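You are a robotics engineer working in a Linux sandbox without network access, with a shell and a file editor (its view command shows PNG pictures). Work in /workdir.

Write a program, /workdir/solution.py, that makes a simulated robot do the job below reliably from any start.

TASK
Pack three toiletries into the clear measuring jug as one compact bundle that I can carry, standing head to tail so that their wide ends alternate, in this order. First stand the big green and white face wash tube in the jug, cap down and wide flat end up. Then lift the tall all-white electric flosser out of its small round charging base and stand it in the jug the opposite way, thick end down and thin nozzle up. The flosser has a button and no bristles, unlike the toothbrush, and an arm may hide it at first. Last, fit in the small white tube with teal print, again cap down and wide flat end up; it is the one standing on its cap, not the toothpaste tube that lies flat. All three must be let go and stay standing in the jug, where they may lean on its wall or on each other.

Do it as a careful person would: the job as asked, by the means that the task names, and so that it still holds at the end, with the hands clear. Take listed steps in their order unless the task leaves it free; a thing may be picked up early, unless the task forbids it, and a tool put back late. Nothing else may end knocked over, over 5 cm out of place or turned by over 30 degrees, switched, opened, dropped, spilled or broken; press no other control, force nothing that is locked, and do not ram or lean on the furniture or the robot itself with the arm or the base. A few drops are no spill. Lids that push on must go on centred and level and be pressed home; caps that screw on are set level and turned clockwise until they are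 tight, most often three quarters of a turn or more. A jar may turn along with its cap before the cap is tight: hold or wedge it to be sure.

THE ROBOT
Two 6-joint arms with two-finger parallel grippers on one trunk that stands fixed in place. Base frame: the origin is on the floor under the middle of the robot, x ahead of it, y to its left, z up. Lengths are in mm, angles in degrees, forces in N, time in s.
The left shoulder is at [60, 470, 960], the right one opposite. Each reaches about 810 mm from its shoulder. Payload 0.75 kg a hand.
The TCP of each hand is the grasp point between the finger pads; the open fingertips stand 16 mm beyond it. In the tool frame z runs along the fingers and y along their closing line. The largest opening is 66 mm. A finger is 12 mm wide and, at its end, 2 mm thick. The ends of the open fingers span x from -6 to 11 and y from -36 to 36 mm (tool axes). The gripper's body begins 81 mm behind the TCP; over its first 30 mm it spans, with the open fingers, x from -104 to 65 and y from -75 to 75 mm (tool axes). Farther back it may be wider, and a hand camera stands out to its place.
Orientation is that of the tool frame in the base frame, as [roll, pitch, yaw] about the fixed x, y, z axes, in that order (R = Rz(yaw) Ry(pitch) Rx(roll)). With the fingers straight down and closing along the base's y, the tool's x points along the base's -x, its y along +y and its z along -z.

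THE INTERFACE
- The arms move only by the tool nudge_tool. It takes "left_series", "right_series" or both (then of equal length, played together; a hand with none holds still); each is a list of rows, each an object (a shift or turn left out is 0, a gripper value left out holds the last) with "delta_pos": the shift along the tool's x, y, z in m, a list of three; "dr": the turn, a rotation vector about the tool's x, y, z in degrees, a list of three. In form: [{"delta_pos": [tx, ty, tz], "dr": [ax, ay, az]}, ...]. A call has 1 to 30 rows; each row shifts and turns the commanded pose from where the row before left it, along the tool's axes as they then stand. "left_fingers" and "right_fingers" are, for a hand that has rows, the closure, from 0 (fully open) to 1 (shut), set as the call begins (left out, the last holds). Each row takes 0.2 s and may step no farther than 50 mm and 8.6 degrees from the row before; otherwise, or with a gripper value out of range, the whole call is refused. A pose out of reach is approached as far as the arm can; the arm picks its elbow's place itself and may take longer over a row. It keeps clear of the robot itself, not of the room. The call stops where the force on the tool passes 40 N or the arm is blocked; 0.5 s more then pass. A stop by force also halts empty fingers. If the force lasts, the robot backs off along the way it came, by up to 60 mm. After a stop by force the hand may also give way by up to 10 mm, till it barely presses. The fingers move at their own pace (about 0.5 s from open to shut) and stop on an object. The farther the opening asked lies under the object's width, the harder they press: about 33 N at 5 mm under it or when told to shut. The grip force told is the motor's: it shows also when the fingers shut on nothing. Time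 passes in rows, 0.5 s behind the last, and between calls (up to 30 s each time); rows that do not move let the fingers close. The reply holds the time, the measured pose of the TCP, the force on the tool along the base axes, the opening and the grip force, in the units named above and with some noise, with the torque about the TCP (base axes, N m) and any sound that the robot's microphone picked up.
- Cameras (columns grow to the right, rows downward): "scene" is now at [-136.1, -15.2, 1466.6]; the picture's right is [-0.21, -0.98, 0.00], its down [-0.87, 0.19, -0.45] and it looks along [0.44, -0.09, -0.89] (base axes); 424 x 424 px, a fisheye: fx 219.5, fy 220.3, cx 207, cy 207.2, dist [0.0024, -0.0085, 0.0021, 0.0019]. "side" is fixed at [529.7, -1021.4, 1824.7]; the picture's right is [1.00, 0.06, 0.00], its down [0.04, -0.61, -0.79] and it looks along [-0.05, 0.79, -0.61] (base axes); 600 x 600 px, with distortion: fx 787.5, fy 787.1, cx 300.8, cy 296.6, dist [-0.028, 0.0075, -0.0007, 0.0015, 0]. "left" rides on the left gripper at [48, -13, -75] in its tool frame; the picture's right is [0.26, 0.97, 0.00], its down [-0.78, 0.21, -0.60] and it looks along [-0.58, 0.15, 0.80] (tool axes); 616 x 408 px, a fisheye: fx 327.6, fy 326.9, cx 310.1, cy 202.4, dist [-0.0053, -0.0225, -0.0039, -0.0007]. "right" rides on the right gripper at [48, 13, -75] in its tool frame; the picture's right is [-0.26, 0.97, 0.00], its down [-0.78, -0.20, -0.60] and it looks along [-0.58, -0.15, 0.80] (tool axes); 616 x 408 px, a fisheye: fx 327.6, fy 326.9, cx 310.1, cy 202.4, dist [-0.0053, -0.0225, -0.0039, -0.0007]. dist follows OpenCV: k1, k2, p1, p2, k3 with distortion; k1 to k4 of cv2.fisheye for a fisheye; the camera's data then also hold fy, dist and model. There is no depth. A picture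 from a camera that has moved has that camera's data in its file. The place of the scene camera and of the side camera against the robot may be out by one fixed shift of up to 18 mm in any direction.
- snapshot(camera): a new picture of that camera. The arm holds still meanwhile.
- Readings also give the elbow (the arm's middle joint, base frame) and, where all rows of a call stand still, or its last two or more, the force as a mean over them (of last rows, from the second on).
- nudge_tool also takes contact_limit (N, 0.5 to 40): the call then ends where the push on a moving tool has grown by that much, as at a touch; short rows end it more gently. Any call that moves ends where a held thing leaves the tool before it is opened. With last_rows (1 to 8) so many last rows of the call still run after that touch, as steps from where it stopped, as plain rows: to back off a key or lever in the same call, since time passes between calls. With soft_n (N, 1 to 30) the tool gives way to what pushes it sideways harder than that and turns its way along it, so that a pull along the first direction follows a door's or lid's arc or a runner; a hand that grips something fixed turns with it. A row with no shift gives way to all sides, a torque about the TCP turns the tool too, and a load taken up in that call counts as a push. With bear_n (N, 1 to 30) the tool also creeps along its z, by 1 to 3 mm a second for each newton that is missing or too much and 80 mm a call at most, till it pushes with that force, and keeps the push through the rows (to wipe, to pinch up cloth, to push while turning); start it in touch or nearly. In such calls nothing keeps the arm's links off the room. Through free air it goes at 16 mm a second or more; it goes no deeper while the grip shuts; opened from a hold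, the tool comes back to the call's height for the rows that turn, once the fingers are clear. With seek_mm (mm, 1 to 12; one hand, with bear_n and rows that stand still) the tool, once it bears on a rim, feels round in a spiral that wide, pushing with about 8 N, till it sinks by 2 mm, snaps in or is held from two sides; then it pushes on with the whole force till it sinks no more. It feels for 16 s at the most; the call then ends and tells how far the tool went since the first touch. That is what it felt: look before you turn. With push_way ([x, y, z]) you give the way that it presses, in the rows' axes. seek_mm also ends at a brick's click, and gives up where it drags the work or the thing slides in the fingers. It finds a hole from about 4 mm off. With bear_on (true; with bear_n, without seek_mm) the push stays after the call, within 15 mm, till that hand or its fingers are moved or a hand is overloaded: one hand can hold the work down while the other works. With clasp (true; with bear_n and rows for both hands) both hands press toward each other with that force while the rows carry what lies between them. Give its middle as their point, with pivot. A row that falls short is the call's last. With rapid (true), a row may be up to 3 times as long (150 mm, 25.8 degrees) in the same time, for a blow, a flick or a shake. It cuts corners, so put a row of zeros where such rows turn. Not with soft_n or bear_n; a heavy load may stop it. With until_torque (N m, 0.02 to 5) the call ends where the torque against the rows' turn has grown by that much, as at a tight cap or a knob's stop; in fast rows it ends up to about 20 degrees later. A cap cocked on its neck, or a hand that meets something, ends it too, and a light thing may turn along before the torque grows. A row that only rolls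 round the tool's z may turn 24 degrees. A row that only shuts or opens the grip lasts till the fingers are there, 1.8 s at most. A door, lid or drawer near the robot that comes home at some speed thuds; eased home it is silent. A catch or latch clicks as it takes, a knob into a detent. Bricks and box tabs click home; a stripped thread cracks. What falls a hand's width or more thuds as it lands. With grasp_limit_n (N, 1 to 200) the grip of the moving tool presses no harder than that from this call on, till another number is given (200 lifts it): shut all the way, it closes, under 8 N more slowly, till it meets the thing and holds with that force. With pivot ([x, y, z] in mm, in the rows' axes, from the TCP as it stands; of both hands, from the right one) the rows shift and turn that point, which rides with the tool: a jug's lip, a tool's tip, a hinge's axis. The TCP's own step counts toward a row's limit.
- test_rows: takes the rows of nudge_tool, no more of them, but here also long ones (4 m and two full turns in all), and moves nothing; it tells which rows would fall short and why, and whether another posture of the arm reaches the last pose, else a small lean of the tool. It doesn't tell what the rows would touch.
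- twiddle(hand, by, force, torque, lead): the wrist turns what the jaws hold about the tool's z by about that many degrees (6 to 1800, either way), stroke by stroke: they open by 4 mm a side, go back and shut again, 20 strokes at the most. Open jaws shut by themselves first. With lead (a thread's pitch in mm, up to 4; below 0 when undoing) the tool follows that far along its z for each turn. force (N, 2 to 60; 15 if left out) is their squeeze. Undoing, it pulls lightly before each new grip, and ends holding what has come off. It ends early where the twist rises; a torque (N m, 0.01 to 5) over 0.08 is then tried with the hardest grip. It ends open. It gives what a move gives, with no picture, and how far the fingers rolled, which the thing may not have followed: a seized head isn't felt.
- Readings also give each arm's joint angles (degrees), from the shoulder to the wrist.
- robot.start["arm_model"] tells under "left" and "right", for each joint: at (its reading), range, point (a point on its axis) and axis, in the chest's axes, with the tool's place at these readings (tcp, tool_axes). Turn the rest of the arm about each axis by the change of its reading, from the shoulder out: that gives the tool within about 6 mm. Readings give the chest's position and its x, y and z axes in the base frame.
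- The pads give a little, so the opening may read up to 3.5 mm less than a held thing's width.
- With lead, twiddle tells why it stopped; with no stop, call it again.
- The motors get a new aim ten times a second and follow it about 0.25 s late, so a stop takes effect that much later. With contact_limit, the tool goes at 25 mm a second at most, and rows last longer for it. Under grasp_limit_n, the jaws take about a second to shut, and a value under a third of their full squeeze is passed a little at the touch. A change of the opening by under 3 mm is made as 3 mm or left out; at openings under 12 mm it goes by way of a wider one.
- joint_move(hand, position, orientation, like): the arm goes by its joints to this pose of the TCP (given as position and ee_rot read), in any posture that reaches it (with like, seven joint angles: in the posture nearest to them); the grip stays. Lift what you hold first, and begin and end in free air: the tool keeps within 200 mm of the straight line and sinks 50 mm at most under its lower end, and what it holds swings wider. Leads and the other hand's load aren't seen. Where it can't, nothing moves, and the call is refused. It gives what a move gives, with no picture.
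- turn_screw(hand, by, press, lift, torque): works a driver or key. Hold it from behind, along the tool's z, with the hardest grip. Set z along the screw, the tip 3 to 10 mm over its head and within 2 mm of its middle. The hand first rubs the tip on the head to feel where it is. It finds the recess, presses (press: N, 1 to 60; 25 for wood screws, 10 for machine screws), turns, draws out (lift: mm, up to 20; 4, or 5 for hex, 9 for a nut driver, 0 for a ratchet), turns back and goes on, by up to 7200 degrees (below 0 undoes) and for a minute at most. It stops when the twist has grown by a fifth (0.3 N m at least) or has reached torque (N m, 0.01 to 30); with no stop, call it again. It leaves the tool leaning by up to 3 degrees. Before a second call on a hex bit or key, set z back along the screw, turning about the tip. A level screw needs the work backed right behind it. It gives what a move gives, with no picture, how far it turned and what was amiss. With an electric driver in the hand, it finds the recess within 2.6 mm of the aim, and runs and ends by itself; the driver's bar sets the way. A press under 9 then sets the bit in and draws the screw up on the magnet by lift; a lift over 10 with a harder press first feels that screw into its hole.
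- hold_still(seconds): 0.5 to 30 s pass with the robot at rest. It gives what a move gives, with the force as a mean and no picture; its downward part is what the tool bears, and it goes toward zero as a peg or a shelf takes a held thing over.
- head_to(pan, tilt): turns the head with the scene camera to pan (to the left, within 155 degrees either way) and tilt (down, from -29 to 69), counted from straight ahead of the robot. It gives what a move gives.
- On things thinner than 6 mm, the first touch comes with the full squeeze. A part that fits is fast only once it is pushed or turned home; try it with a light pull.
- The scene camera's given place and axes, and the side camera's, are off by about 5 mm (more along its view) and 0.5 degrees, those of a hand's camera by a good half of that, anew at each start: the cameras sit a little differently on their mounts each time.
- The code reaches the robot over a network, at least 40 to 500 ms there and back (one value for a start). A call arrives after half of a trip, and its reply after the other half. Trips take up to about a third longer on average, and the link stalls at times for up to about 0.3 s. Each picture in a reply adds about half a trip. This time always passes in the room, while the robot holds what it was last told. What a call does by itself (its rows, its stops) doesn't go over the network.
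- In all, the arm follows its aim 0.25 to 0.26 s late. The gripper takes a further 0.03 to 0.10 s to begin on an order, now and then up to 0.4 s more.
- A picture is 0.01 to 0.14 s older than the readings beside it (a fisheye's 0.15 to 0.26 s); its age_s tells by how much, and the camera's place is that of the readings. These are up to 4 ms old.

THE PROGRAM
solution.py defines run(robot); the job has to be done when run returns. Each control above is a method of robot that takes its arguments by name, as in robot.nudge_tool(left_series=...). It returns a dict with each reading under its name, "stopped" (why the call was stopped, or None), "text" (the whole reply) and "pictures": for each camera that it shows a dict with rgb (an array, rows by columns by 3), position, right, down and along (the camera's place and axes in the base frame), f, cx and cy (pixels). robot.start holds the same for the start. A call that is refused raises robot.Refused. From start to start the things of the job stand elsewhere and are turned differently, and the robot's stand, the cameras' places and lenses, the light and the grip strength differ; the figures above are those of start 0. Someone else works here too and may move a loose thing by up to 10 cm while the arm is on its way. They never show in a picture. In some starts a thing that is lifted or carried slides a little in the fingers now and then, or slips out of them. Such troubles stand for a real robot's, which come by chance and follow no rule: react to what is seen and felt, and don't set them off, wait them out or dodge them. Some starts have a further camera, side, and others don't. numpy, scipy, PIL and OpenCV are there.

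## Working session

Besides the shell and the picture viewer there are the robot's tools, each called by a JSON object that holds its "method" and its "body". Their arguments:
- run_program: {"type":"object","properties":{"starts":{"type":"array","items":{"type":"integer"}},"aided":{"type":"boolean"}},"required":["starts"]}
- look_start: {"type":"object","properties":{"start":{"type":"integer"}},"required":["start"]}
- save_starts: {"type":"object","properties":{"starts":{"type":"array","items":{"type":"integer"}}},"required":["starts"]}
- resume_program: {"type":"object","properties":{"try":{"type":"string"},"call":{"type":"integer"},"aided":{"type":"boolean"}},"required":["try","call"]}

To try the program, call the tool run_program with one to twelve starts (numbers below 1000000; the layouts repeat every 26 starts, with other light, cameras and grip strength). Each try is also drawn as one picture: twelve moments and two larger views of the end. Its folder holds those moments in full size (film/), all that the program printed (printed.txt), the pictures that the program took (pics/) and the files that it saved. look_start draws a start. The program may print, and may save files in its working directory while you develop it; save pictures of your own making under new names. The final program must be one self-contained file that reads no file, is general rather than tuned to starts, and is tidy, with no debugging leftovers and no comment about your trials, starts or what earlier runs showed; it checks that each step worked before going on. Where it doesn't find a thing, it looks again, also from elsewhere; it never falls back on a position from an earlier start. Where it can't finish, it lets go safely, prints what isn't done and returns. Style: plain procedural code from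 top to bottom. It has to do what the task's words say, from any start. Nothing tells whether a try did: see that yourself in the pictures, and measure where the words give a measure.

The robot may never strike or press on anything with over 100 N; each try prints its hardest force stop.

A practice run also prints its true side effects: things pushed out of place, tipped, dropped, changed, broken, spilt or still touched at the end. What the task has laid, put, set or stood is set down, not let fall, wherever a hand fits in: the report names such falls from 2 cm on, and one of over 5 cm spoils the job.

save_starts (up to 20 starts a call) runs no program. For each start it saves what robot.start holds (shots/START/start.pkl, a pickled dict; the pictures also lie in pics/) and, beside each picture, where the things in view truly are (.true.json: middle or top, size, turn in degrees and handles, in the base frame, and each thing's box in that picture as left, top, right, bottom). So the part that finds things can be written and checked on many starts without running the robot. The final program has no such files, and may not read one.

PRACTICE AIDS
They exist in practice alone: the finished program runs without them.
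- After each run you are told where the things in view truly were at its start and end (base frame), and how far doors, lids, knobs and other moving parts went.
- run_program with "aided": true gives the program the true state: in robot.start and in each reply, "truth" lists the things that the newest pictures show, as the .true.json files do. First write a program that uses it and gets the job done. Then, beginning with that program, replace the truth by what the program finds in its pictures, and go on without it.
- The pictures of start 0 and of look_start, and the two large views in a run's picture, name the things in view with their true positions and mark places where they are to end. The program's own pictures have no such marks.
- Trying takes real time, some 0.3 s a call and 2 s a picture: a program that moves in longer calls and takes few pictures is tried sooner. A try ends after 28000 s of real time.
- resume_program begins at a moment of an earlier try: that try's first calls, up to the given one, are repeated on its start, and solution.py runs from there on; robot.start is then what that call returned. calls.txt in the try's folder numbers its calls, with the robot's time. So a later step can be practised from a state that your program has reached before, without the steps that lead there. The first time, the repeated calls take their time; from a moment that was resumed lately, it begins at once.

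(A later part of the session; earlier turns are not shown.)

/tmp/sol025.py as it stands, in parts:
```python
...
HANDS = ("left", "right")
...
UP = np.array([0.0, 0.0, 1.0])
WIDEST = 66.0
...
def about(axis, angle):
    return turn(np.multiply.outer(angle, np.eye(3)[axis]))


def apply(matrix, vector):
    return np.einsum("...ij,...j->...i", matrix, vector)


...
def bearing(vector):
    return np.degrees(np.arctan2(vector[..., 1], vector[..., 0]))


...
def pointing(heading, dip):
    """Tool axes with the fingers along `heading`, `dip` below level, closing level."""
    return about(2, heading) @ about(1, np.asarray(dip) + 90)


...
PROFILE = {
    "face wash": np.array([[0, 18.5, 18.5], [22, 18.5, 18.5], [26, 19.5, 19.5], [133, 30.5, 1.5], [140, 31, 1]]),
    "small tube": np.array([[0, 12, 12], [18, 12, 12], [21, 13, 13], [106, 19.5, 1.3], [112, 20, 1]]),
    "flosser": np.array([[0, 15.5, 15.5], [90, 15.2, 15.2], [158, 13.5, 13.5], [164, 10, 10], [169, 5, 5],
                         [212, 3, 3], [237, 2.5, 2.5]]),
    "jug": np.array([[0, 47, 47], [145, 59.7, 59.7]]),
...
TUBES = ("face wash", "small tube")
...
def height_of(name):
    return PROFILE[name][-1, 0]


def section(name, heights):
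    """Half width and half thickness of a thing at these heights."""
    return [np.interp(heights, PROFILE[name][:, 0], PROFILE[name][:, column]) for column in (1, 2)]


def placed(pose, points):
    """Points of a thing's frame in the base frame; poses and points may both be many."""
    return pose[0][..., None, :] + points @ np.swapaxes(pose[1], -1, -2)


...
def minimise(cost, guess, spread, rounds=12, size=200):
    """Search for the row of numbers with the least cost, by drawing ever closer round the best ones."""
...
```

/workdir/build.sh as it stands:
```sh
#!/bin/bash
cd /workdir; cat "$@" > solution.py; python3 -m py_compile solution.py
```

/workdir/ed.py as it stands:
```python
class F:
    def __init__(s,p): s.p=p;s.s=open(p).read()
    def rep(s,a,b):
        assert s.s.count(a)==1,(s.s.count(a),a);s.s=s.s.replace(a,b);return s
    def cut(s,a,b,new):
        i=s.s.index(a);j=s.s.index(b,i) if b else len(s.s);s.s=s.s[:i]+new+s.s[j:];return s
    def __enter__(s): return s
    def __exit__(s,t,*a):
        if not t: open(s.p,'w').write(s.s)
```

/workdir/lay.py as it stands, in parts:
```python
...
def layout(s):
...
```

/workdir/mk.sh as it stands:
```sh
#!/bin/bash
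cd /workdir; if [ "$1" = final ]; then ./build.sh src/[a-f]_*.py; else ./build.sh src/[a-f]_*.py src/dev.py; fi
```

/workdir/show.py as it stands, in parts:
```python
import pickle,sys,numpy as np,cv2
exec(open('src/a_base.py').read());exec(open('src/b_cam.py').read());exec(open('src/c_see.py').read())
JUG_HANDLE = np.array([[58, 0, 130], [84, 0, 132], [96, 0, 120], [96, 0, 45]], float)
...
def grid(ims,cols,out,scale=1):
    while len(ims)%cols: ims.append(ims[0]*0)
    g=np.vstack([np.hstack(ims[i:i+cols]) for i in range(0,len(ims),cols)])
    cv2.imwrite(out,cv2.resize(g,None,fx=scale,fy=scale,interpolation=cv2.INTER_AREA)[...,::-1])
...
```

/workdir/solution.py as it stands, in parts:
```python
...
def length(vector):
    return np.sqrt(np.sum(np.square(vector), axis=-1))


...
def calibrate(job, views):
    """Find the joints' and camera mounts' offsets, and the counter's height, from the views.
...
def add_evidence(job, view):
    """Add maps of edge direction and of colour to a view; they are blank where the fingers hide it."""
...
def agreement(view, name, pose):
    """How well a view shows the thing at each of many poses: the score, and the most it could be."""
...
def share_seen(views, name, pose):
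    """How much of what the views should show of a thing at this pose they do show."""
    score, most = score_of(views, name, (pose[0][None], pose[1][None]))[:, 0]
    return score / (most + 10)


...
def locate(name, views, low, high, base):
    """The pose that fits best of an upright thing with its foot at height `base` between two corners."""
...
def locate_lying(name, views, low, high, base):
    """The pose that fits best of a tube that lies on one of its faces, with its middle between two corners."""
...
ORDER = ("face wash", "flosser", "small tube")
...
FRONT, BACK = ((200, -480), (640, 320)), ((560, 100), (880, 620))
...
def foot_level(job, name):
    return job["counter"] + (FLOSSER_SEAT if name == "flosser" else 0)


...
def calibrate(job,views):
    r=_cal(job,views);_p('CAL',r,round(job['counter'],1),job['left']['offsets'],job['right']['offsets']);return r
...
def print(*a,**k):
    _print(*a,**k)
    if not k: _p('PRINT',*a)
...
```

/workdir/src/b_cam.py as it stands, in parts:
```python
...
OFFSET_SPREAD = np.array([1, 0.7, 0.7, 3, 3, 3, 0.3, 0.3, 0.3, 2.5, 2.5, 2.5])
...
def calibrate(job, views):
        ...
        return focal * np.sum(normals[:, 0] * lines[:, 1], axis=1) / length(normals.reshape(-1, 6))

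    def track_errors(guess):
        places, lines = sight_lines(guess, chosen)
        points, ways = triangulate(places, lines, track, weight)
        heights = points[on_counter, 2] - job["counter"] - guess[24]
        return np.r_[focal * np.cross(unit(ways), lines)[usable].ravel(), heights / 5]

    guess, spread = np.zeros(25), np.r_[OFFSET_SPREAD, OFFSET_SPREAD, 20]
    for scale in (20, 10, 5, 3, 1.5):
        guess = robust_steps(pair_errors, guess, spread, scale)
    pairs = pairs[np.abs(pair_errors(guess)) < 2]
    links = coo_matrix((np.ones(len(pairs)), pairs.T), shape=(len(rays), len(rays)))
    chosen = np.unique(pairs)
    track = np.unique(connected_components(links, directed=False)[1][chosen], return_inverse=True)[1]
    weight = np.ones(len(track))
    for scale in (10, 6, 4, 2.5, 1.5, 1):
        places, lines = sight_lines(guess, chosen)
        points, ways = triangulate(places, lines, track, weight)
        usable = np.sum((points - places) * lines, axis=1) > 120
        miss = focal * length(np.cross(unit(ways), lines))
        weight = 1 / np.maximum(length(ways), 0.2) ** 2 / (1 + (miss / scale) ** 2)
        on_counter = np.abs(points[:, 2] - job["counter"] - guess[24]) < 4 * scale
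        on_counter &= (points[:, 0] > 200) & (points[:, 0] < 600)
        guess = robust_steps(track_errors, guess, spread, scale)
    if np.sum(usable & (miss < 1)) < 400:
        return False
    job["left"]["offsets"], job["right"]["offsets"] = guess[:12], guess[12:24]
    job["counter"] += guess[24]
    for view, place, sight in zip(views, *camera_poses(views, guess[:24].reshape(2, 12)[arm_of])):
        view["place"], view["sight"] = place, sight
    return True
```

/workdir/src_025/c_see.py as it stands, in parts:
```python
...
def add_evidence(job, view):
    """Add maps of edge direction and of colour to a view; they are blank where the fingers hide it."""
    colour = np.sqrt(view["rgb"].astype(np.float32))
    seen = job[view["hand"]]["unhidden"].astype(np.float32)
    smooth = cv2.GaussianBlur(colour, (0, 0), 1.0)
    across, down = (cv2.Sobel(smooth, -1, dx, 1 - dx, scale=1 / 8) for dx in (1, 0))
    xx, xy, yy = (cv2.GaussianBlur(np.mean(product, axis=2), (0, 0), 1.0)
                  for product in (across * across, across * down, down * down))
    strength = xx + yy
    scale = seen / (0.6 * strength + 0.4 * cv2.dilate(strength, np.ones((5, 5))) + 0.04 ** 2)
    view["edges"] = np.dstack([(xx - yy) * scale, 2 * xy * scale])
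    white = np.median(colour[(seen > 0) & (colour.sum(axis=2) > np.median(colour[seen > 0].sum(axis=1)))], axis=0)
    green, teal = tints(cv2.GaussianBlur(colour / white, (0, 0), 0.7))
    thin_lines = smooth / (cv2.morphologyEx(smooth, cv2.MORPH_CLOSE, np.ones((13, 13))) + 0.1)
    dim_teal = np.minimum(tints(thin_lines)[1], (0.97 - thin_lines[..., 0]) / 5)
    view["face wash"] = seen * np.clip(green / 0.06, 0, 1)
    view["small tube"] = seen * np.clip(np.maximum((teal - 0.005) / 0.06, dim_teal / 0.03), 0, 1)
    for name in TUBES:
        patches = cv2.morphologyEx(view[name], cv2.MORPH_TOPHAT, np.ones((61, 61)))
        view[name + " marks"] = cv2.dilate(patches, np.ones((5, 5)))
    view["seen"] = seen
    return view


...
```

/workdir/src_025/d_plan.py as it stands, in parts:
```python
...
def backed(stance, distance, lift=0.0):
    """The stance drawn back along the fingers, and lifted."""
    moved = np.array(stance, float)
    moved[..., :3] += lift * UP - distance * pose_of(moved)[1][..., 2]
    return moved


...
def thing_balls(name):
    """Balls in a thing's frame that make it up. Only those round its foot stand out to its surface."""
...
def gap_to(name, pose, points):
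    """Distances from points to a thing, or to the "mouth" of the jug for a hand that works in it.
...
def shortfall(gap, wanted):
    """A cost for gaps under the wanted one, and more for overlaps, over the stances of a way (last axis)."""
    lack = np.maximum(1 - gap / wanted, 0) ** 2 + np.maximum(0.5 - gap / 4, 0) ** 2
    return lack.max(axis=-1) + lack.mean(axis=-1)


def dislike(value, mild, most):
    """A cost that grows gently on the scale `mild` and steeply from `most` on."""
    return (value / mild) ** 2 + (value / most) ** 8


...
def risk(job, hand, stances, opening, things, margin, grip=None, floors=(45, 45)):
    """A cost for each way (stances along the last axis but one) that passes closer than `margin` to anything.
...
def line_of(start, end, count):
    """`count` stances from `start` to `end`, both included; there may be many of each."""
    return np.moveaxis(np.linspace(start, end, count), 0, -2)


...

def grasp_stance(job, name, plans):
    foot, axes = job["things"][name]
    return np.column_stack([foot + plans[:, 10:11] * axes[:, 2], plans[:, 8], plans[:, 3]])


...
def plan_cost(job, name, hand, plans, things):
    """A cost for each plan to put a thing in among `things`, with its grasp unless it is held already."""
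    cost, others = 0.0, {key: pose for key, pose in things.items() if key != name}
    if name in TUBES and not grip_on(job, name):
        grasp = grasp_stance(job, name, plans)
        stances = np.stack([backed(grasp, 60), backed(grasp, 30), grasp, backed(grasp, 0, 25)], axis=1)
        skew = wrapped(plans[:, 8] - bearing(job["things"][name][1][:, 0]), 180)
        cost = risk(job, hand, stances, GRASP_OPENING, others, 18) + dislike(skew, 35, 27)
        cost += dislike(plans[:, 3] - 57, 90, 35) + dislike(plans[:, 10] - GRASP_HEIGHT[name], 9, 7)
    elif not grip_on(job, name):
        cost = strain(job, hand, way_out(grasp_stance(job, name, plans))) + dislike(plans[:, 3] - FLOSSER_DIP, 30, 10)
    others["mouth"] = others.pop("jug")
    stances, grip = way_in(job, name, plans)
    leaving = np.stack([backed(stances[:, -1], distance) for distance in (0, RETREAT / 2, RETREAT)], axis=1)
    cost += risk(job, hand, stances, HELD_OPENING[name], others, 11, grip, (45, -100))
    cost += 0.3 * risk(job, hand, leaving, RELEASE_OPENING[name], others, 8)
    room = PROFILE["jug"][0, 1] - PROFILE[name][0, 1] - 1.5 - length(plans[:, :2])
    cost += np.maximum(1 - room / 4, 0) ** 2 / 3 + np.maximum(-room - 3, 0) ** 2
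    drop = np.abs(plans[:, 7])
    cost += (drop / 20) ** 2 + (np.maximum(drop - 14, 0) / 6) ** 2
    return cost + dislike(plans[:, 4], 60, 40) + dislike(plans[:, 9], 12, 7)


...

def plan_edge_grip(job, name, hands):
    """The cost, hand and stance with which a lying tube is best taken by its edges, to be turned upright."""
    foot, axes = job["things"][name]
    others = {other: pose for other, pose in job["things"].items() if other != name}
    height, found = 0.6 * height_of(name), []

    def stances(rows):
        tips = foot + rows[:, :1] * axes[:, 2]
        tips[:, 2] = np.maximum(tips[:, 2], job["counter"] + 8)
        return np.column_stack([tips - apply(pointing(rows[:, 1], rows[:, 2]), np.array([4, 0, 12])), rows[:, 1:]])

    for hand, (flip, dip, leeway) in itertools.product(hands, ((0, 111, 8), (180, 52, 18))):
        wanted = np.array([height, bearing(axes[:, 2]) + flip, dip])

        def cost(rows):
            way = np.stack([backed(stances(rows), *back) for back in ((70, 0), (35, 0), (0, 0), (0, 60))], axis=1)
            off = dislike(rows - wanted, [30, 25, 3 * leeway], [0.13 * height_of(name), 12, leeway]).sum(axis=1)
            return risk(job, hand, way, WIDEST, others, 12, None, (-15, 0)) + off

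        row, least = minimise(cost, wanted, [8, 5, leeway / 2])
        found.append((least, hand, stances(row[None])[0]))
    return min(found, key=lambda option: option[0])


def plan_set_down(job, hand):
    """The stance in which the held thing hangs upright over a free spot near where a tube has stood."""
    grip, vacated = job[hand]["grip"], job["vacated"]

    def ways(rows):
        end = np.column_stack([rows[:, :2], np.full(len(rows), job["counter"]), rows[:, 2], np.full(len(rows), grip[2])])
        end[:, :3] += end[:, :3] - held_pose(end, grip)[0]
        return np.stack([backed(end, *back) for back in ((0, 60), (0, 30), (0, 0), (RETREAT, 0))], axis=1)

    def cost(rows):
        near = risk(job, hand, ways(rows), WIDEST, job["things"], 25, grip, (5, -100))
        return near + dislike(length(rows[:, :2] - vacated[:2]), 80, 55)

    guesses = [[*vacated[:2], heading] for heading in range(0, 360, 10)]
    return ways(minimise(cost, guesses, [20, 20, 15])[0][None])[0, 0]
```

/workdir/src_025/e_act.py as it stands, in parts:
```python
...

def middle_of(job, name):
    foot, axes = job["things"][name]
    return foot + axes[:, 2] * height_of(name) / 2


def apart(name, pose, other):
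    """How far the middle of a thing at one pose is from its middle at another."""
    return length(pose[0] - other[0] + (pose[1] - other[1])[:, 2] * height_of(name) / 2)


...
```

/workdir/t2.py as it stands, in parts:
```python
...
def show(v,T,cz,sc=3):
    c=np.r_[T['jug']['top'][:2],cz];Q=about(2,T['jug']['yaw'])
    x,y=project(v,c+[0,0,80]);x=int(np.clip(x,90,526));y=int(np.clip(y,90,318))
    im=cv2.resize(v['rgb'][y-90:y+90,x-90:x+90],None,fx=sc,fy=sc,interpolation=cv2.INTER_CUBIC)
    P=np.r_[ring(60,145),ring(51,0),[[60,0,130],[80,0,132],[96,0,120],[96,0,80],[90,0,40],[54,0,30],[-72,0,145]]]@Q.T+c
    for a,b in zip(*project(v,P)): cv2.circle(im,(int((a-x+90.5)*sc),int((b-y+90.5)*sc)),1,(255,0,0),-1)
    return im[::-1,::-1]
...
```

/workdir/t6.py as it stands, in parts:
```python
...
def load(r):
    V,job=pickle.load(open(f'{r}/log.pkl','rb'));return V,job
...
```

```bash
cd /workdir && cat > /tmp/e4.py <<'EOF'
from ed import F
with F('src/b_cam.py') as f:
    f.rep('np.r_[OFFSET_SPREAD, OFFSET_SPREAD, 20]','np.r_[OFFSET_SPREAD, OFFSET_SPREAD, 2]')
    f.rep('< 4 * scale\n','< min(4 * scale, 10)\n')
EOF
PYTHONPATH=. python3 /tmp/e4.py && ./mk.sh && (OMP_NUM_THREADS=1 timeout 570 python3 t16.py solution.py 024 > /tmp/a.txt &  OMP_NUM_THREADS=1 timeout 570 python3 t14.py solution.py 1 025 023 > /tmp/b.txt; wait); cat /tmp/a.txt; cat /tmp/b.txt | sed 's/sat.*good/g/; s/  */ /g' | cut -d'|' -f1-5
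```

```text
024_start1 | sat 0.31 xcam,xtcp,L,R [4.1 2.3 1.9 1.3] dz 0 | sat 0.31 xcam,xtcp,L,R [2.8 1.2 2.3 2.3] dz 1
024_start21 | sat 0.32 xcam,xtcp,L,R [1.5 0.7 1.3 0.8] dz 0 | sat 0.32 xcam,xtcp,L,R [1.3 0.5 1.3 1.3] dz 4
024_start23 | sat 0.32 xcam,xtcp,L,R [2.3 2.  2.6 0.9] dz 1 | sat 0.32 xcam,xtcp,L,R [4.7 4.7 1.3 2.5] dz 2
024_start24 | sat 0.28 xcam,xtcp,L,R [0.4 0.3 0.6 0.5] dz 1 | sat 0.28 xcam,xtcp,L,R [0.8 0.8 0.6 1.1] dz 2
024_start25 | sat 0.33 xcam,xtcp,L,R [2.4 1.7 1.9 0.7] dz -2 | sat 0.33 xcam,xtcp,L,R [4.3 3.3 2.4 1.8] dz 1
024_start3 | sat 0.33 xcam,xtcp,L,R [1.8 1.8 0.4 1. ] dz 0 | sat 0.33 xcam,xtcp,L,R [1.1 1.  0.6 0.6] dz -1
024_start44 | sat 0.33 xcam,xtcp,L,R [1.1 0.9 1.6 0.5] dz -0 | sat 0.33 xcam,xtcp,L,R [1.4 2.4 1.8 0.9] dz 2
024_start6 | sat 0.28 xcam,xtcp,L,R [4.6 3.6 1.3 0.8] dz -1 | sat 0.28 xcam,xtcp,L,R [0.7 0.8 1.2 1.4] dz 0
rms [2.6 2.1 1.6 1.3]
023_start13 True 7s g 2177 L352 R367 X276 z898 | fa 3 0.65 | sm 1 0.71 | ju 1 0.54 | fl 0.57 
023_start17 True 7s g 2459 L392 R406 X314 z899 | fa 2 0.72 | sm 1 0.44 | ju 1 0.49 | fl 0.55 
023_start18 True 8s g 2630 L418 R418 X365 z897 | fa 1 0.66 | sm 1 0.57 | ju 1 0.57 | fl 0.56 
023_start20 True 6s g 2346 L452 R379 X222 z897 | fa 1 0.70 | sm 2 0.67 | ju 2 0.49 | fl 0.51 
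025_start52 True 7s g 2157 L379 R386 X193 z898 | fa 5 0.60 | sm 5? 0.51 | ju 4? 0.49 | fl 0.52 
025_start53 True 7s g 2297 L345 R415 X263 z899 | fa 2 0.75 | sm 1 0.70 | ju 1 0.53 | fl 0.52 
025_start54 True 6s g 2368 L364 R425 X290 z901 | fa 1 0.78 | sm 5 0.44 | ju 1 0.54 | fl 0.54 
025_start55 True 7s g 2601 L441 R455 X321 z900 | fa 0 0.72 | sm 2 0.58 | ju 1 0.57 | fl 0.51 
025_start56 True 6s g 2285 L375 R404 X263 z900 | fa 0 0.73 | sm 1 0.59 | ju 2 0.55 | fl 0.54 
025_start57 True 6s g 1879 L361 R317 X176 z902 | fa 3 0.68 | sm 6? 0.64 | ju 5 0.55 | fl 0.54 
025_start58 True 7s g 2279 L428 R343 X251 z900 | fa 2 0.75 | sm 4 0.58 | ju 1 0.51 | fl 0.57 
025_start59 True 5s g 2176 L332 R414 X249 z900 | fa 1 0.72 | sm 2 0.68 | ju 0 0.62 | fl 0.54 
025_start60 True 6s g 2731 L460 R454 X328 z904 | fa 1 0.74 | sm 1 0.65 | ju 2 0.56 | fl 0.53 
```

```bash
cd /workdir && cat > t17.py <<'EOF'
# finding under synthetic over/under-exposure of both cameras
import sys,pickle,glob,time,numpy as np
exec(open(sys.argv[1]).read().split('# ===== DEV ONLY')[0])
np.set_printoptions(precision=1,suppress=True,linewidth=200)
g=float(sys.argv[2])
for r in sorted(x for a in sys.argv[3:] for x in glob.glob(f'runs/{a}*')):
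    V,old=pickle.load(open(f'{r}/log.pkl','rb'));views=[dict(v) for v,m in V[:14]]
    for k,v in enumerate(views):
        med=np.percentile(V[1+7*(k//7)][0]['rgb'].mean(axis=2),75);v['rgb']=np.uint8(np.clip(v['rgb']*(g*200/med),0,255))
    job={'counter':900.0,'left':{},'right':{},'things':{},'crowded from':540};ok=calibrate(job,views);o=f'{r[5:]} {ok} sat {np.mean(views[1]["rgb"].min(axis=2)>245):.2f}'
    vs=[add_evidence(job,v) for v in views]
    for n in ('jug',)+ORDER:
        p=locate(n,vs,*(BACK if n=='flosser' else FRONT),foot_level(job,n))
        o+=f" | {n[:2]} {share_seen(vs,n,p):.2f} d{length(p[0]-V[14][1]['things'][n][0]):.0f}"
    print(o,flush=True)
EOF
python3 - <<'EOF'
import pickle,glob,numpy as np
o=[]
for r in sorted(glob.glob('/workdir/runs/02[0-5]*')):
    V,_=pickle.load(open(r+'/log.pkl','rb'));o.append((r[-7:],[int(np.percentile(V[k][0]['rgb'].mean(axis=2),75)) for k in (1,8)]))
print(*[f'{a[-2:]}:{b[0]},{b[1]}' for a,b in o])
EOF
(OMP_NUM_THREADS=1 timeout 560 python3 t17.py solution.py 1.35 024 > /tmp/a.txt &  OMP_NUM_THREADS=1 timeout 560 python3 t17.py solution.py 0.5 024 > /tmp/b.txt; wait); cat /tmp/a.txt /tmp/b.txt
```

```text
19:203,206 t5:193,193 t7:185,216 t9:203,191 t0:214,206 11:218,228 12:167,208 13:216,196 14:180,216 15:180,205 t8:213,225 13:216,196 17:198,170 18:223,202 20:194,191 t1:178,186 21:189,189 23:187,224 24:181,181 25:188,194 t3:200,234 44:202,194 t6:191,208 52:253,185 53:211,205 54:206,205 55:197,202 56:222,211 57:218,248 58:144,216 59:195,215 60:169,204
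024_start1 True sat 0.28 | ju 0.38 d3 | fa 0.10 d233 | fl 0.49 d5 | sm 0.18 d130
024_start21 True sat 0.27 | ju 0.47 d1 | fa 0.59 d1 | fl 0.53 d0 | sm 0.42 d1
024_start23 True sat 0.28 | ju 0.47 d2 | fa 0.62 d2 | fl 0.51 d2 | sm 0.66 d1
024_start24 True sat 0.22 | ju 0.39 d4 | fa 0.49 d4 | fl 0.53 d5 | sm 0.59 d3
024_start25 True sat 0.29 | ju 0.44 d2 | fa 0.54 d2 | fl 0.54 d4 | sm 0.42 d1
024_start3 True sat 0.28 | ju 0.50 d2 | fa 0.63 d2 | fl 0.50 d4 | sm 0.49 d2
024_start44 True sat 0.30 | ju 0.50 d2 | fa 0.60 d3 | fl 0.51 d3 | sm 0.49 d2
024_start6 True sat 0.20 | ju 0.40 d1 | fa 0.60 d2 | fl 0.51 d2 | sm 0.31 d2
024_start1 True sat 0.00 | ju 0.53 d3 | fa 0.74 d3 | fl 0.51 d4 | sm 0.66 d3
024_start21 True sat 0.00 | ju 0.54 d0 | fa 0.67 d0 | fl 0.54 d1 | sm 0.55 d1
024_start23 True sat 0.00 | ju 0.50 d2 | fa 0.68 d2 | fl 0.54 d3 | sm 0.75 d2
024_start24 True sat 0.00 | ju 0.56 d1 | fa 0.71 d1 | fl 0.58 d3 | sm 0.70 d1
024_start25 True sat 0.00 | ju 0.57 d0 | fa 0.62 d1 | fl 0.55 d2 | sm 0.59 d2
024_start3 True sat 0.00 | ju 0.55 d1 | fa 0.71 d1 | fl 0.50 d5 | sm 0.63 d1
024_start44 True sat 0.00 | ju 0.55 d2 | fa 0.68 d2 | fl 0.55 d3 | sm 0.63 d2
024_start6 True sat 0.00 | ju 0.51 d0 | fa 0.75 d1 | fl 0.55 d1 | sm 0.48 d0
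numpy/_core/fromnumeric.py:3860: RuntimeWarning: Mean of empty slice.
  return _methods._mean(a, axis=axis, dtype=dtype,
numpy/_core/_methods.py:136: RuntimeWarning: invalid value encountered in divide
  ret = um.true_divide(
```

```bash
cd /workdir && python3 - <<'EOF'
import sys;sys.path.insert(0,'/workdir')
from ed import F
with F('src/c_see.py') as f:
    f.rep('''    white = np.median(colour[(seen > 0) & (colour.sum(axis=2) > np.median(colour[seen > 0].sum(axis=1)))], axis=0)
''','''    shown = colour[seen > 0]
    white = np.median(shown[shown.sum(axis=1) >= np.median(shown.sum(axis=1))], axis=0)
''')
EOF
./mk.sh; cat lay.py; cat rect.py | head -30
```

```text
from data import *
import json,glob
def layout(s):
    T={}
    for f in glob.glob(f'shots/{s}/pics/*.true.json'):
        for t in json.load(open(f))['things']: T.setdefault(t['name'],t)
    job={'counter':900.,'things':{}}
    for h in HANDS:
        job[h]={'grip':None,'offsets':np.zeros(12),'axes':np.zeros((6,3)),'points':np.tile([60.,470*SIDE[h],960],(6,1)),'read':(np.array([200.,600*SIDE[h],1250]),pointing(0,65))}
    for n in TN:
        if TN[n] not in T: t=[778,316,0]
        else: t=tr(T,n)
        job['things'][n]=np.array([t[0],t[1],917. if n=='flosser' else 900.]),about(2,t[2])
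    job['crowded from']=max(470,max(job['things'][n][0][0] for n in TUBES+('jug',)))+70
    return job
def gaps(job,hands,plans):
    things=dict(job['things']);o=''
    for n,p in plans.items():
        g=(n,p[0,10]*UP,p[0,3],0);st=way_in(job,n,p)[0][0];st=np.concatenate([line_of(a,b,4) for a,b in zip(st,st[1:])])
        hb=hand_balls(HELD_OPENING[n]);tb=thing_balls(n)
        G=lambda P,b:min((gap_to('mouth' if k=='jug' else k,v,placed(P,b[:,:3]))-b[:,3]).min() for k,v in things.items() if k!=n)
        w=length(st[:,:3]-200*pose_of(st)[1][...,2]-job[hands[n]]['points'][1]).max()
        o+=f"|{hands[n][0]} dip{p[0,3]:3.0f} ln{p[0,4]:3.0f}{p[0,9]:3.0f} r{length(p[0,:2]):3.0f} g{p[0,10]-GRASP_HEIGHT[n]:3.0f} dr{abs(p[0,7]):3.0f} H{G(pose_of(st),hb):3.0f} T{G(held_pose(st,g),tb):3.0f} w{w:4.0f}"
        things[n]=held_pose(st[-1],g)
    return o
if __name__=='__main__':
  import sys
  for s in map(int,sys.argv[1:]):
    job=layout(s);t0=time.time();h,p,c=plan_packing(job,ORDER)
    print(f'{s:2d} {c:5.2f}',gaps(job,h,p),round(time.time()-t0),flush=True)
from geo import *
import cv2
def rect(v,c,w,z0,z1,sc=4,grid=10):
    c=np.r_[c[:2],0];d=c-v['p'];d[2]=0;d/=np.linalg.norm(d);u=np.array([d[1],-d[0],0])
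    a,z=np.meshgrid(np.arange(-w,w,1/sc),np.arange(z1,z0,-1/sc))
    P=c+a[...,None]*u+z[...,None]*[0,0,1]
    uv=proj(v,P,v['p'],v['R']).astype(np.float32)
    im=cv2.remap(v['rgb'],uv[...,0],uv[...,1],cv2.INTER_CUBIC)
    for zz in range(int(np.ceil(z0/grid))*grid,int(z1),grid):
        y=int((z1-zz)*sc);im[y:y+1,:8]=(255,0,0);im[y:y+1,w*sc-2:w*sc+3]=(255,0,0)
        if zz%20==0: cv2.putText(im,str(zz),(9,y+4),0,.35,(255,0,0))
    for aa in range(-w//10*10,w,10):
        x=int((aa+w)*sc)
        if x>=0: im[::6,x]=(0,0,255)
    return im
```

```bash
cd /workdir && cat > /tmp/e5.py <<'EOF'
from ed import F
with F('src/d_plan.py') as f:
    f.cut('def plan_edge_grip(','def plan_set_down(','''# The ways to take a lying tube so that it can be turned upright: heading from its axis, dip, leeway of the dip.
EDGE_GRIPS = ((0, 111, 8), (180, 52, 18))


def by_edges(job, pose, rows):
    """Stances that take a lying tube by its edges. A row begins: height on the tube, heading from its axis, dip."""
    tips = pose[0] + rows[:, :1] * pose[1][..., 2]
    tips[:, 2] = np.maximum(tips[:, 2], job["counter"] + 8)
    heading, dip = bearing(pose[1][..., 2]) + rows[:, 1], rows[:, 2]
    return np.column_stack([tips - apply(pointing(heading, dip), np.array([4, 0, 12])), heading, dip])


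def low_risk(job, hand, name, stances):
    """A cost for coming down to each of the stances round a lying tube, and for leaving it."""
    way = np.stack([backed(stances, *back) for back in ((70, 0), (35, 0), (0, 0), (0, 60))], axis=1)
    return risk(job, hand, way, WIDEST, all_but(job["things"], name), 12, None, (-15, 0))


def plan_edge_grip(job, name):
    """The cost, hand and stance with which a lying tube is best taken, to be turned upright."""
    pose, found = job["things"][name], []
    for hand, (flip, dip, leeway) in itertools.product(HANDS, EDGE_GRIPS):
        wanted = np.array([0.6 * height_of(name), flip, dip])

        def cost(rows):
            off = dislike(rows - wanted, [30, 25, 3 * leeway], [0.13 * height_of(name), 12, leeway]).sum(axis=1)
            return low_risk(job, hand, name, by_edges(job, pose, rows)) + off

        row, least = minimise(cost, wanted, [8, 5, leeway / 2])
        found.append((least, hand, by_edges(job, pose, row[None])[0]))
    return min(found, key=lambda option: option[0])


def plan_drag(job, name):
    """The cost, hand and stances with which a lying tube is best drawn to where it can be turned upright.

    It stays between where it lies, where it has stood and the jug, for there the counter is known to bear it.
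    """
    pose, balls, found = job["things"][name], thing_balls(name), []
    known = np.array([pose[0], middle_of(job, name), job["vacated"], job["things"]["jug"][0]])[:, :2]

    def ways(rows):
        start = by_edges(job, pose, rows)
        return line_of(start, start + rows[:, 3:] @ np.eye(5)[[0, 1, 3]], 4)

    def cost(rows):
        way = ways(rows)
        swing = about(2, way[:, 1:, 3] - way[:, :1, 3])
        feet, axes = way[:, 1:, :3] + apply(swing, pose[0] - way[:, :1, :3]), swing @ pose[1]
        points, end = placed((feet, axes), balls[:, :3]), (feet[:, -1], axes[:, -1])
        total = sum(low_risk(job, hand, name, way[:, stage]) for stage in (0, 2, 3))
        for other, place in all_but(job["things"], name).items():
            total += shortfall(np.min(gap_to(other, place, points) - balls[:, 3], axis=-1), 8)
        later = [np.tile([0.6 * height_of(name), *grip[:2]], (len(rows), 1)) for grip in EDGE_GRIPS]
        total += np.min([low_risk(job, arm, name, by_edges(job, end, grip)) for arm in HANDS for grip in later], axis=0)
        borne = placed(end, np.outer([0, height_of(name) / 2], UP))[..., :2]
        total += dislike(length(borne - np.clip(borne, known.min(axis=0), known.max(axis=0))), 40, 30).sum(axis=1)
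        return total + dislike(rows - wanted, [40, 25, 90, 150, 150, 150], [28, 12, 55, 130, 130, 150]).sum(axis=1)

    for hand, flip in itertools.product(HANDS, (0, 180)):
        wanted = np.array([0.3 * height_of(name), flip, 90, 0, 0, 0])
        row, least = minimise(cost, wanted, [8, 4, 20, 35, 35, 45], 10, 120)
        found.append((least, hand, ways(row[None])[0]))
    return min(found, key=lambda option: option[0])


''')
    f.rep('''    cost, others = 0.0, {key: pose for key, pose in things.items() if key != name}''','''    cost, others = 0.0, all_but(things, name)''')
    f.rep('''def grasp_stance(job''','''def all_but(things, name):
    return {other: pose for other, pose in things.items() if other != name}


def middle_of(job, name):
    foot, axes = job["things"][name]
    return foot + axes[:, 2] * height_of(name) / 2


def grasp_stance(job''')
with F('src/e_act.py') as f:
    f.cut('def middle_of(','def apart(','')
EOF
PYTHONPATH=. python3 /tmp/e5.py; cat data.py | head -12; cat > t18.py <<'EOF'
from lay import *
import sys
rnd=np.random.default_rng(int(sys.argv[1]))
def lying(name,foot,heading):
    half=height_of(name)/2;(start,_,thick),(end,_,thin)=PROFILE[name][2:4]
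    level,tilt=900+section(name,half)[1],90+np.degrees(np.arctan2(thick-thin,end-start))
    ax=about(2,heading)@about(1,tilt)@about(2,90);mid=np.r_[foot[:2]+half*about(2,heading)[:2,0],level]
    return mid-half*ax[:,2],ax
for s in map(int,sys.argv[2:]):
  o=f'{s:2d}'
  for name in TUBES:
    for k in range(3):
        job=layout(s);job['vacated']=v=job['things'][name][0]
        if name=='small tube':
            J=job['things']['jug'][0];job['things']['face wash']=J+[15,15,4],np.eye(3);job['things']['flosser']=J+[-20,-10,4],np.eye(3)
        while True:
            h=rnd.uniform(0,360);p=lying(name,v+28*about(2,h)[:,0],h);b=thing_balls(name)
            if min((gap_to(n,q,placed(p,b[:,:3]))-b[:,3]).min() for n,q in all_but(job['things'],name).items())>2: break
        job['things'][name]=p;c=plan_edge_grip(job,name)[0];o+=f' | {name[0]} {h:3.0f} {c:.1f}'
        if c>3:
            d,hand,way=plan_drag(job,name);sw=about(2,way[-1,3]-way[0,3]);job['things'][name]=way[-1,:3]+sw@(p[0]-way[0,:3]),sw@p[1]
            o+=f' > {d:.1f} dip{way[0,4]:.0f} m{length(way[-1,:2]-way[0,:2]):.0f} t{way[-1,3]-way[0,3]:.0f} > {plan_edge_grip(job,name)[0]:.1f}'
  print(o,flush=True)
EOF
(OMP_NUM_THREADS=1 timeout 560 python3 t18.py 1 0 1 2 3 4 5 6 7 8 9 10 11 12 > /tmp/a.txt 2>&1 &  OMP_NUM_THREADS=1 timeout 560 python3 t18.py 2 13 14 15 16 17 18 19 20 21 22 23 24 25 > /tmp/b.txt 2>&1; wait); cat /tmp/a.txt /tmp/b.txt
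```

```text
from solution import *
import pickle,time
from mont import mont
np.set_printoptions(precision=1,suppress=True,linewidth=200)
TN={'face wash':'face wash tube','small tube':'muscle gel tube','flosser':'power flosser','jug':'jug'}
def tr(T,n):
    t=T[TN[n]];return np.r_[t.get('top',t.get('centre'))[:2],t['yaw']]
def old(s):
    V,T,x=pickle.load(open(f'v/ba{s}.pkl','rb'))
    V=[dict(v,place=v['p'],sight=v['R'],hand=v['name']) for v in V if v['name']!='scene']
    return prep(V),T,900+x[-1]
def prep(V):
Traceback (most recent call last):
  File "/workdir/t18.py", line 18, in <module>
    if min((gap_to(n,q,placed(p,b[:,:3]))-b[:,3]).min() for n,q in all_but(job['things'],name).items())>2: break
                                                                   ^^^^^^^
NameError: name 'all_but' is not defined
Traceback (most recent call last):
  File "/workdir/t18.py", line 18, in <module>
    if min((gap_to(n,q,placed(p,b[:,:3]))-b[:,3]).min() for n,q in all_but(job['things'],name).items())>2: break
                                                                   ^^^^^^^
NameError: name 'all_but' is not defined
```

```bash
cd /workdir && ./mk.sh final; (OMP_NUM_THREADS=1 timeout 560 python3 t18.py 1 0 1 2 3 4 5 6 7 8 9 10 11 12 > /tmp/a.txt 2>&1 &  OMP_NUM_THREADS=1 timeout 560 python3 t18.py 2 13 14 15 16 17 18 19 20 21 22 23 24 25 > /tmp/b.txt 2>&1; wait); cat /tmp/a.txt /tmp/b.txt
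```

```text
 0 | f 184 0.0 | f 342 1189.2 > 21.5 dip142 m88 t-72 > 13.4 | f  52 58.2 > 0.5 dip58 m59 t14 > 0.0 | s 342 90.5 > 0.5 dip89 m22 t-92 > 0.0 | s 152 0.0 | s 298 3.5 > 0.0 dip87 m12 t-16 > 0.0
 1 | f 147 0.0 | f 198 0.0 | f  10 712.6 > 2.0 dip59 m66 t-132 > 0.0 | s 271 0.0 | s 194 0.0 | s 119 0.0
 2 | f 284 9.5 > 0.2 dip55 m15 t-21 > 0.0 | f 109 0.0 | f 163 0.0 | s  48 236.5 > 15.6 dip71 m59 t91 > 0.1 | s 145 0.0 | s 270 0.0
 3 | f 101 0.0 | f 175 0.0 | f 353 77.1 > 0.9 dip87 m61 t67 > 0.0 | s 346 0.1 | s 261 0.0 | s 195 0.0
 4 | f 100 0.0 | f  58 13.2 > 0.1 dip83 m18 t21 > 0.0 | f 349 1058.7 > 6.0 dip49 m99 t-123 > 0.0 | s 186 0.0 | s  42 162.5 > 2.4 dip65 m62 t84 > 0.0 | s 224 0.0
 5 | f 221 0.0 | f 330 583.3 > 13.5 dip42 m89 t83 > 0.1 | f  14 987.4 > 2.0 dip51 m73 t45 > 0.0 | s 190 0.0 | s 165 0.0 | s  22 410.2 > 70.6 dip117 m94 t117 > 25.2
 6 | f 231 47.9 > 0.3 dip99 m10 t-46 > 0.0 | f 307 0.5 | f 213 0.4 | s  94 0.0 | s 302 66.5 > 0.1 dip100 m25 t-28 > 0.0 | s 271 0.0
 7 | f  53 0.0 | f 246 0.0 | f  69 0.0 | s 289 0.0 | s  69 40.5 > 0.2 dip100 m23 t55 > 0.0 | s  29 3.7 > 0.3 dip86 m29 t-72 > 0.0
 8 | f 316 319.3 > 0.7 dip78 m47 t98 > 0.0 | f 170 0.0 | f  99 0.0 | s 232 0.0 | s 259 0.0 | s 301 2.0
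 9 | f 101 0.0 | f  77 0.0 | f 230 0.0 | s 290 0.0 | s 347 1.0 | s  54 6.3 > 0.1 dip89 m23 t32 > 0.0
10 | f 174 0.0 | f 322 17.0 > 0.5 dip60 m38 t-79 > 0.0 | f 152 0.0 | s 212 2.0 | s   9 55.6 > 0.3 dip63 m42 t-53 > 0.0 | s 242 0.1
11 | f 331 203.9 > 0.6 dip59 m42 t73 > 0.0 | f 238 6.2 > 0.0 dip90 m17 t-25 > 0.0 | f  88 0.0 | s 277 0.0 | s  76 0.0 | s 299 0.0
12 | f  23 418.0 > 0.2 dip71 m22 t53 > 0.0 | f 297 0.8 | f  59 0.0 | s 135 94.3 > 0.5 dip95 m29 t96 > 0.0 | s 114 80.6 > 0.7 dip93 m17 t110 > 0.0 | s 249 0.0
13 | f  94 0.0 | f 107 0.0 | f  33 2.8 | s 216 0.0 | s 262 0.0 | s  20 257.7 > 0.6 dip124 m45 t-53 > 0.0
14 | f  99 0.0 | f 237 0.5 | f 202 0.0 | s  54 396.2 > 13.4 dip115 m90 t74 > 0.2 | s 156 0.0 | s 241 0.0
15 | f 152 0.0 | f 228 0.1 | f 348 704.5 > 2.2 dip57 m65 t55 > 0.0 | s 246 0.0 | s 141 0.0 | s  67 29.0 > 0.4 dip95 m32 t74 > 0.0
16 | f 125 0.0 | f 184 0.0 | f 279 0.0 | s 115 0.0 | s 333 7.7 > 0.1 dip102 m20 t-22 > 0.0 | s 170 0.0
17 | f 250 0.0 | f  39 104.6 > 0.9 dip54 m52 t25 > 0.0 | f  38 118.4 > 0.9 dip55 m54 t27 > 0.0 | s  73 105.8 > 3.5 dip116 m61 t36 > 0.0 | s 318 317.5 > 0.7 dip112 m46 t-48 > 0.0 | s 245 0.0
18 | f 232 0.0 | f 146 0.0 | f 186 0.0 | s 214 0.0 | s 310 13.4 > 0.0 dip88 m19 t-24 > 0.0 | s 158 0.0
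19 | f 221 0.0 | f 179 0.0 | f 249 1.1 | s 188 0.0 | s  36 276.7 > 19.4 dip69 m73 t132 > 0.0 | s  14 359.1 > 20.5 dip58 m96 t138 > 0.0
20 | f 253 0.6 | f 164 0.0 | f 139 0.0 | s 351 0.4 | s 213 1.5 | s 276 0.0
21 | f 147 0.0 | f  71 0.0 | f  62 0.0 | s  65 66.4 > 0.8 dip74 m66 t97 > 0.0 | s 217 0.0 | s  41 160.1 > 2.7 dip66 m109 t-93 > 0.0
22 | f 300 21.6 > 0.2 dip58 m20 t-19 > 0.0 | f  36 21.4 > 0.3 dip57 m26 t18 > 0.0 | f 162 0.0 | s 176 0.0 | s 223 0.0 | s 181 0.0
23 | f 270 0.1 | f 207 0.0 | f 222 0.0 | s 182 0.0 | s 347 13.8 > 0.2 dip92 m40 t-45 > 0.0 | s  82 19.7 > 0.1 dip87 m10 t35 > 0.0
24 | f 200 0.0 | f  15 2.9 | f 107 0.0 | s 334 0.0 | s 282 0.0 | s   5 0.0
25 | f 107 0.0 | f   4 55.8 > 1.1 dip92 m34 t59 > 0.0 | f  40 0.3 | s 161 0.0 | s 115 0.0 | s 140 0.0
```

```bash
cd /workdir && OMP_NUM_THREADS=1 python3 - <<'EOF'
import pickle,numpy as np
exec(open('solution.py').read())
np.set_printoptions(precision=2,suppress=True,linewidth=200)
V,job=pickle.load(open('runs/025_start59/log.pkl','rb'))
k=next(i for i,(v,m) in enumerate(V) if 'watch_held' in m['who']);p=V[k][1]['things']['small tube'];print(k,p[0])
idx=[i for i,(v,m) in enumerate(V) if 'look_around' in m['who'] and i<k]
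for j in range(0,len(idx),6):
    vs=[add_evidence(job,dict(V[i][0])) for i in idx[j:j+6]]
    q=locate_lying('small tube',vs,*FRONT,job['counter'])
    print(idx[j],[np.round(agreement(v,'small tube',(p[0][None],p[1][None]))[:,0]).astype(int).tolist() for v in vs],round(share_seen(vs,'small tube',p),2),'found',q[0].round(),round(share_seen(vs,'small tube',q),2))
from show import grid
grid([np.ascontiguousarray(V[i][0]['rgb'][::-1,::-1]) for i in idx[2:5]+[k-1]],2,'v/show.png',0.8)
EOF
```

```text
67 [ 327.23 -340.12  916.83]
42 [[5, 12], [0, 0], [-5, 37], [9, 18], [0, 0], [0, 0]] 0.11 found [391. 176. 915.] 0.29
48 [[5, 12], [0, 0], [-6, 34], [10, 21], [0, 0], [0, 0]] 0.13 found [390. 174. 918.] 0.31
54 [[0, 0], [5, 40], [1, 3], [13, 52], [0, 0], [0, 0]] 0.17 found [392. 173. 919.] 0.34
60 [[-4, 31], [5, 27], [0, 0], [19, 53], [0, 0], [0, 0]] 0.16 found [ 322. -339.  922.] 0.56
```

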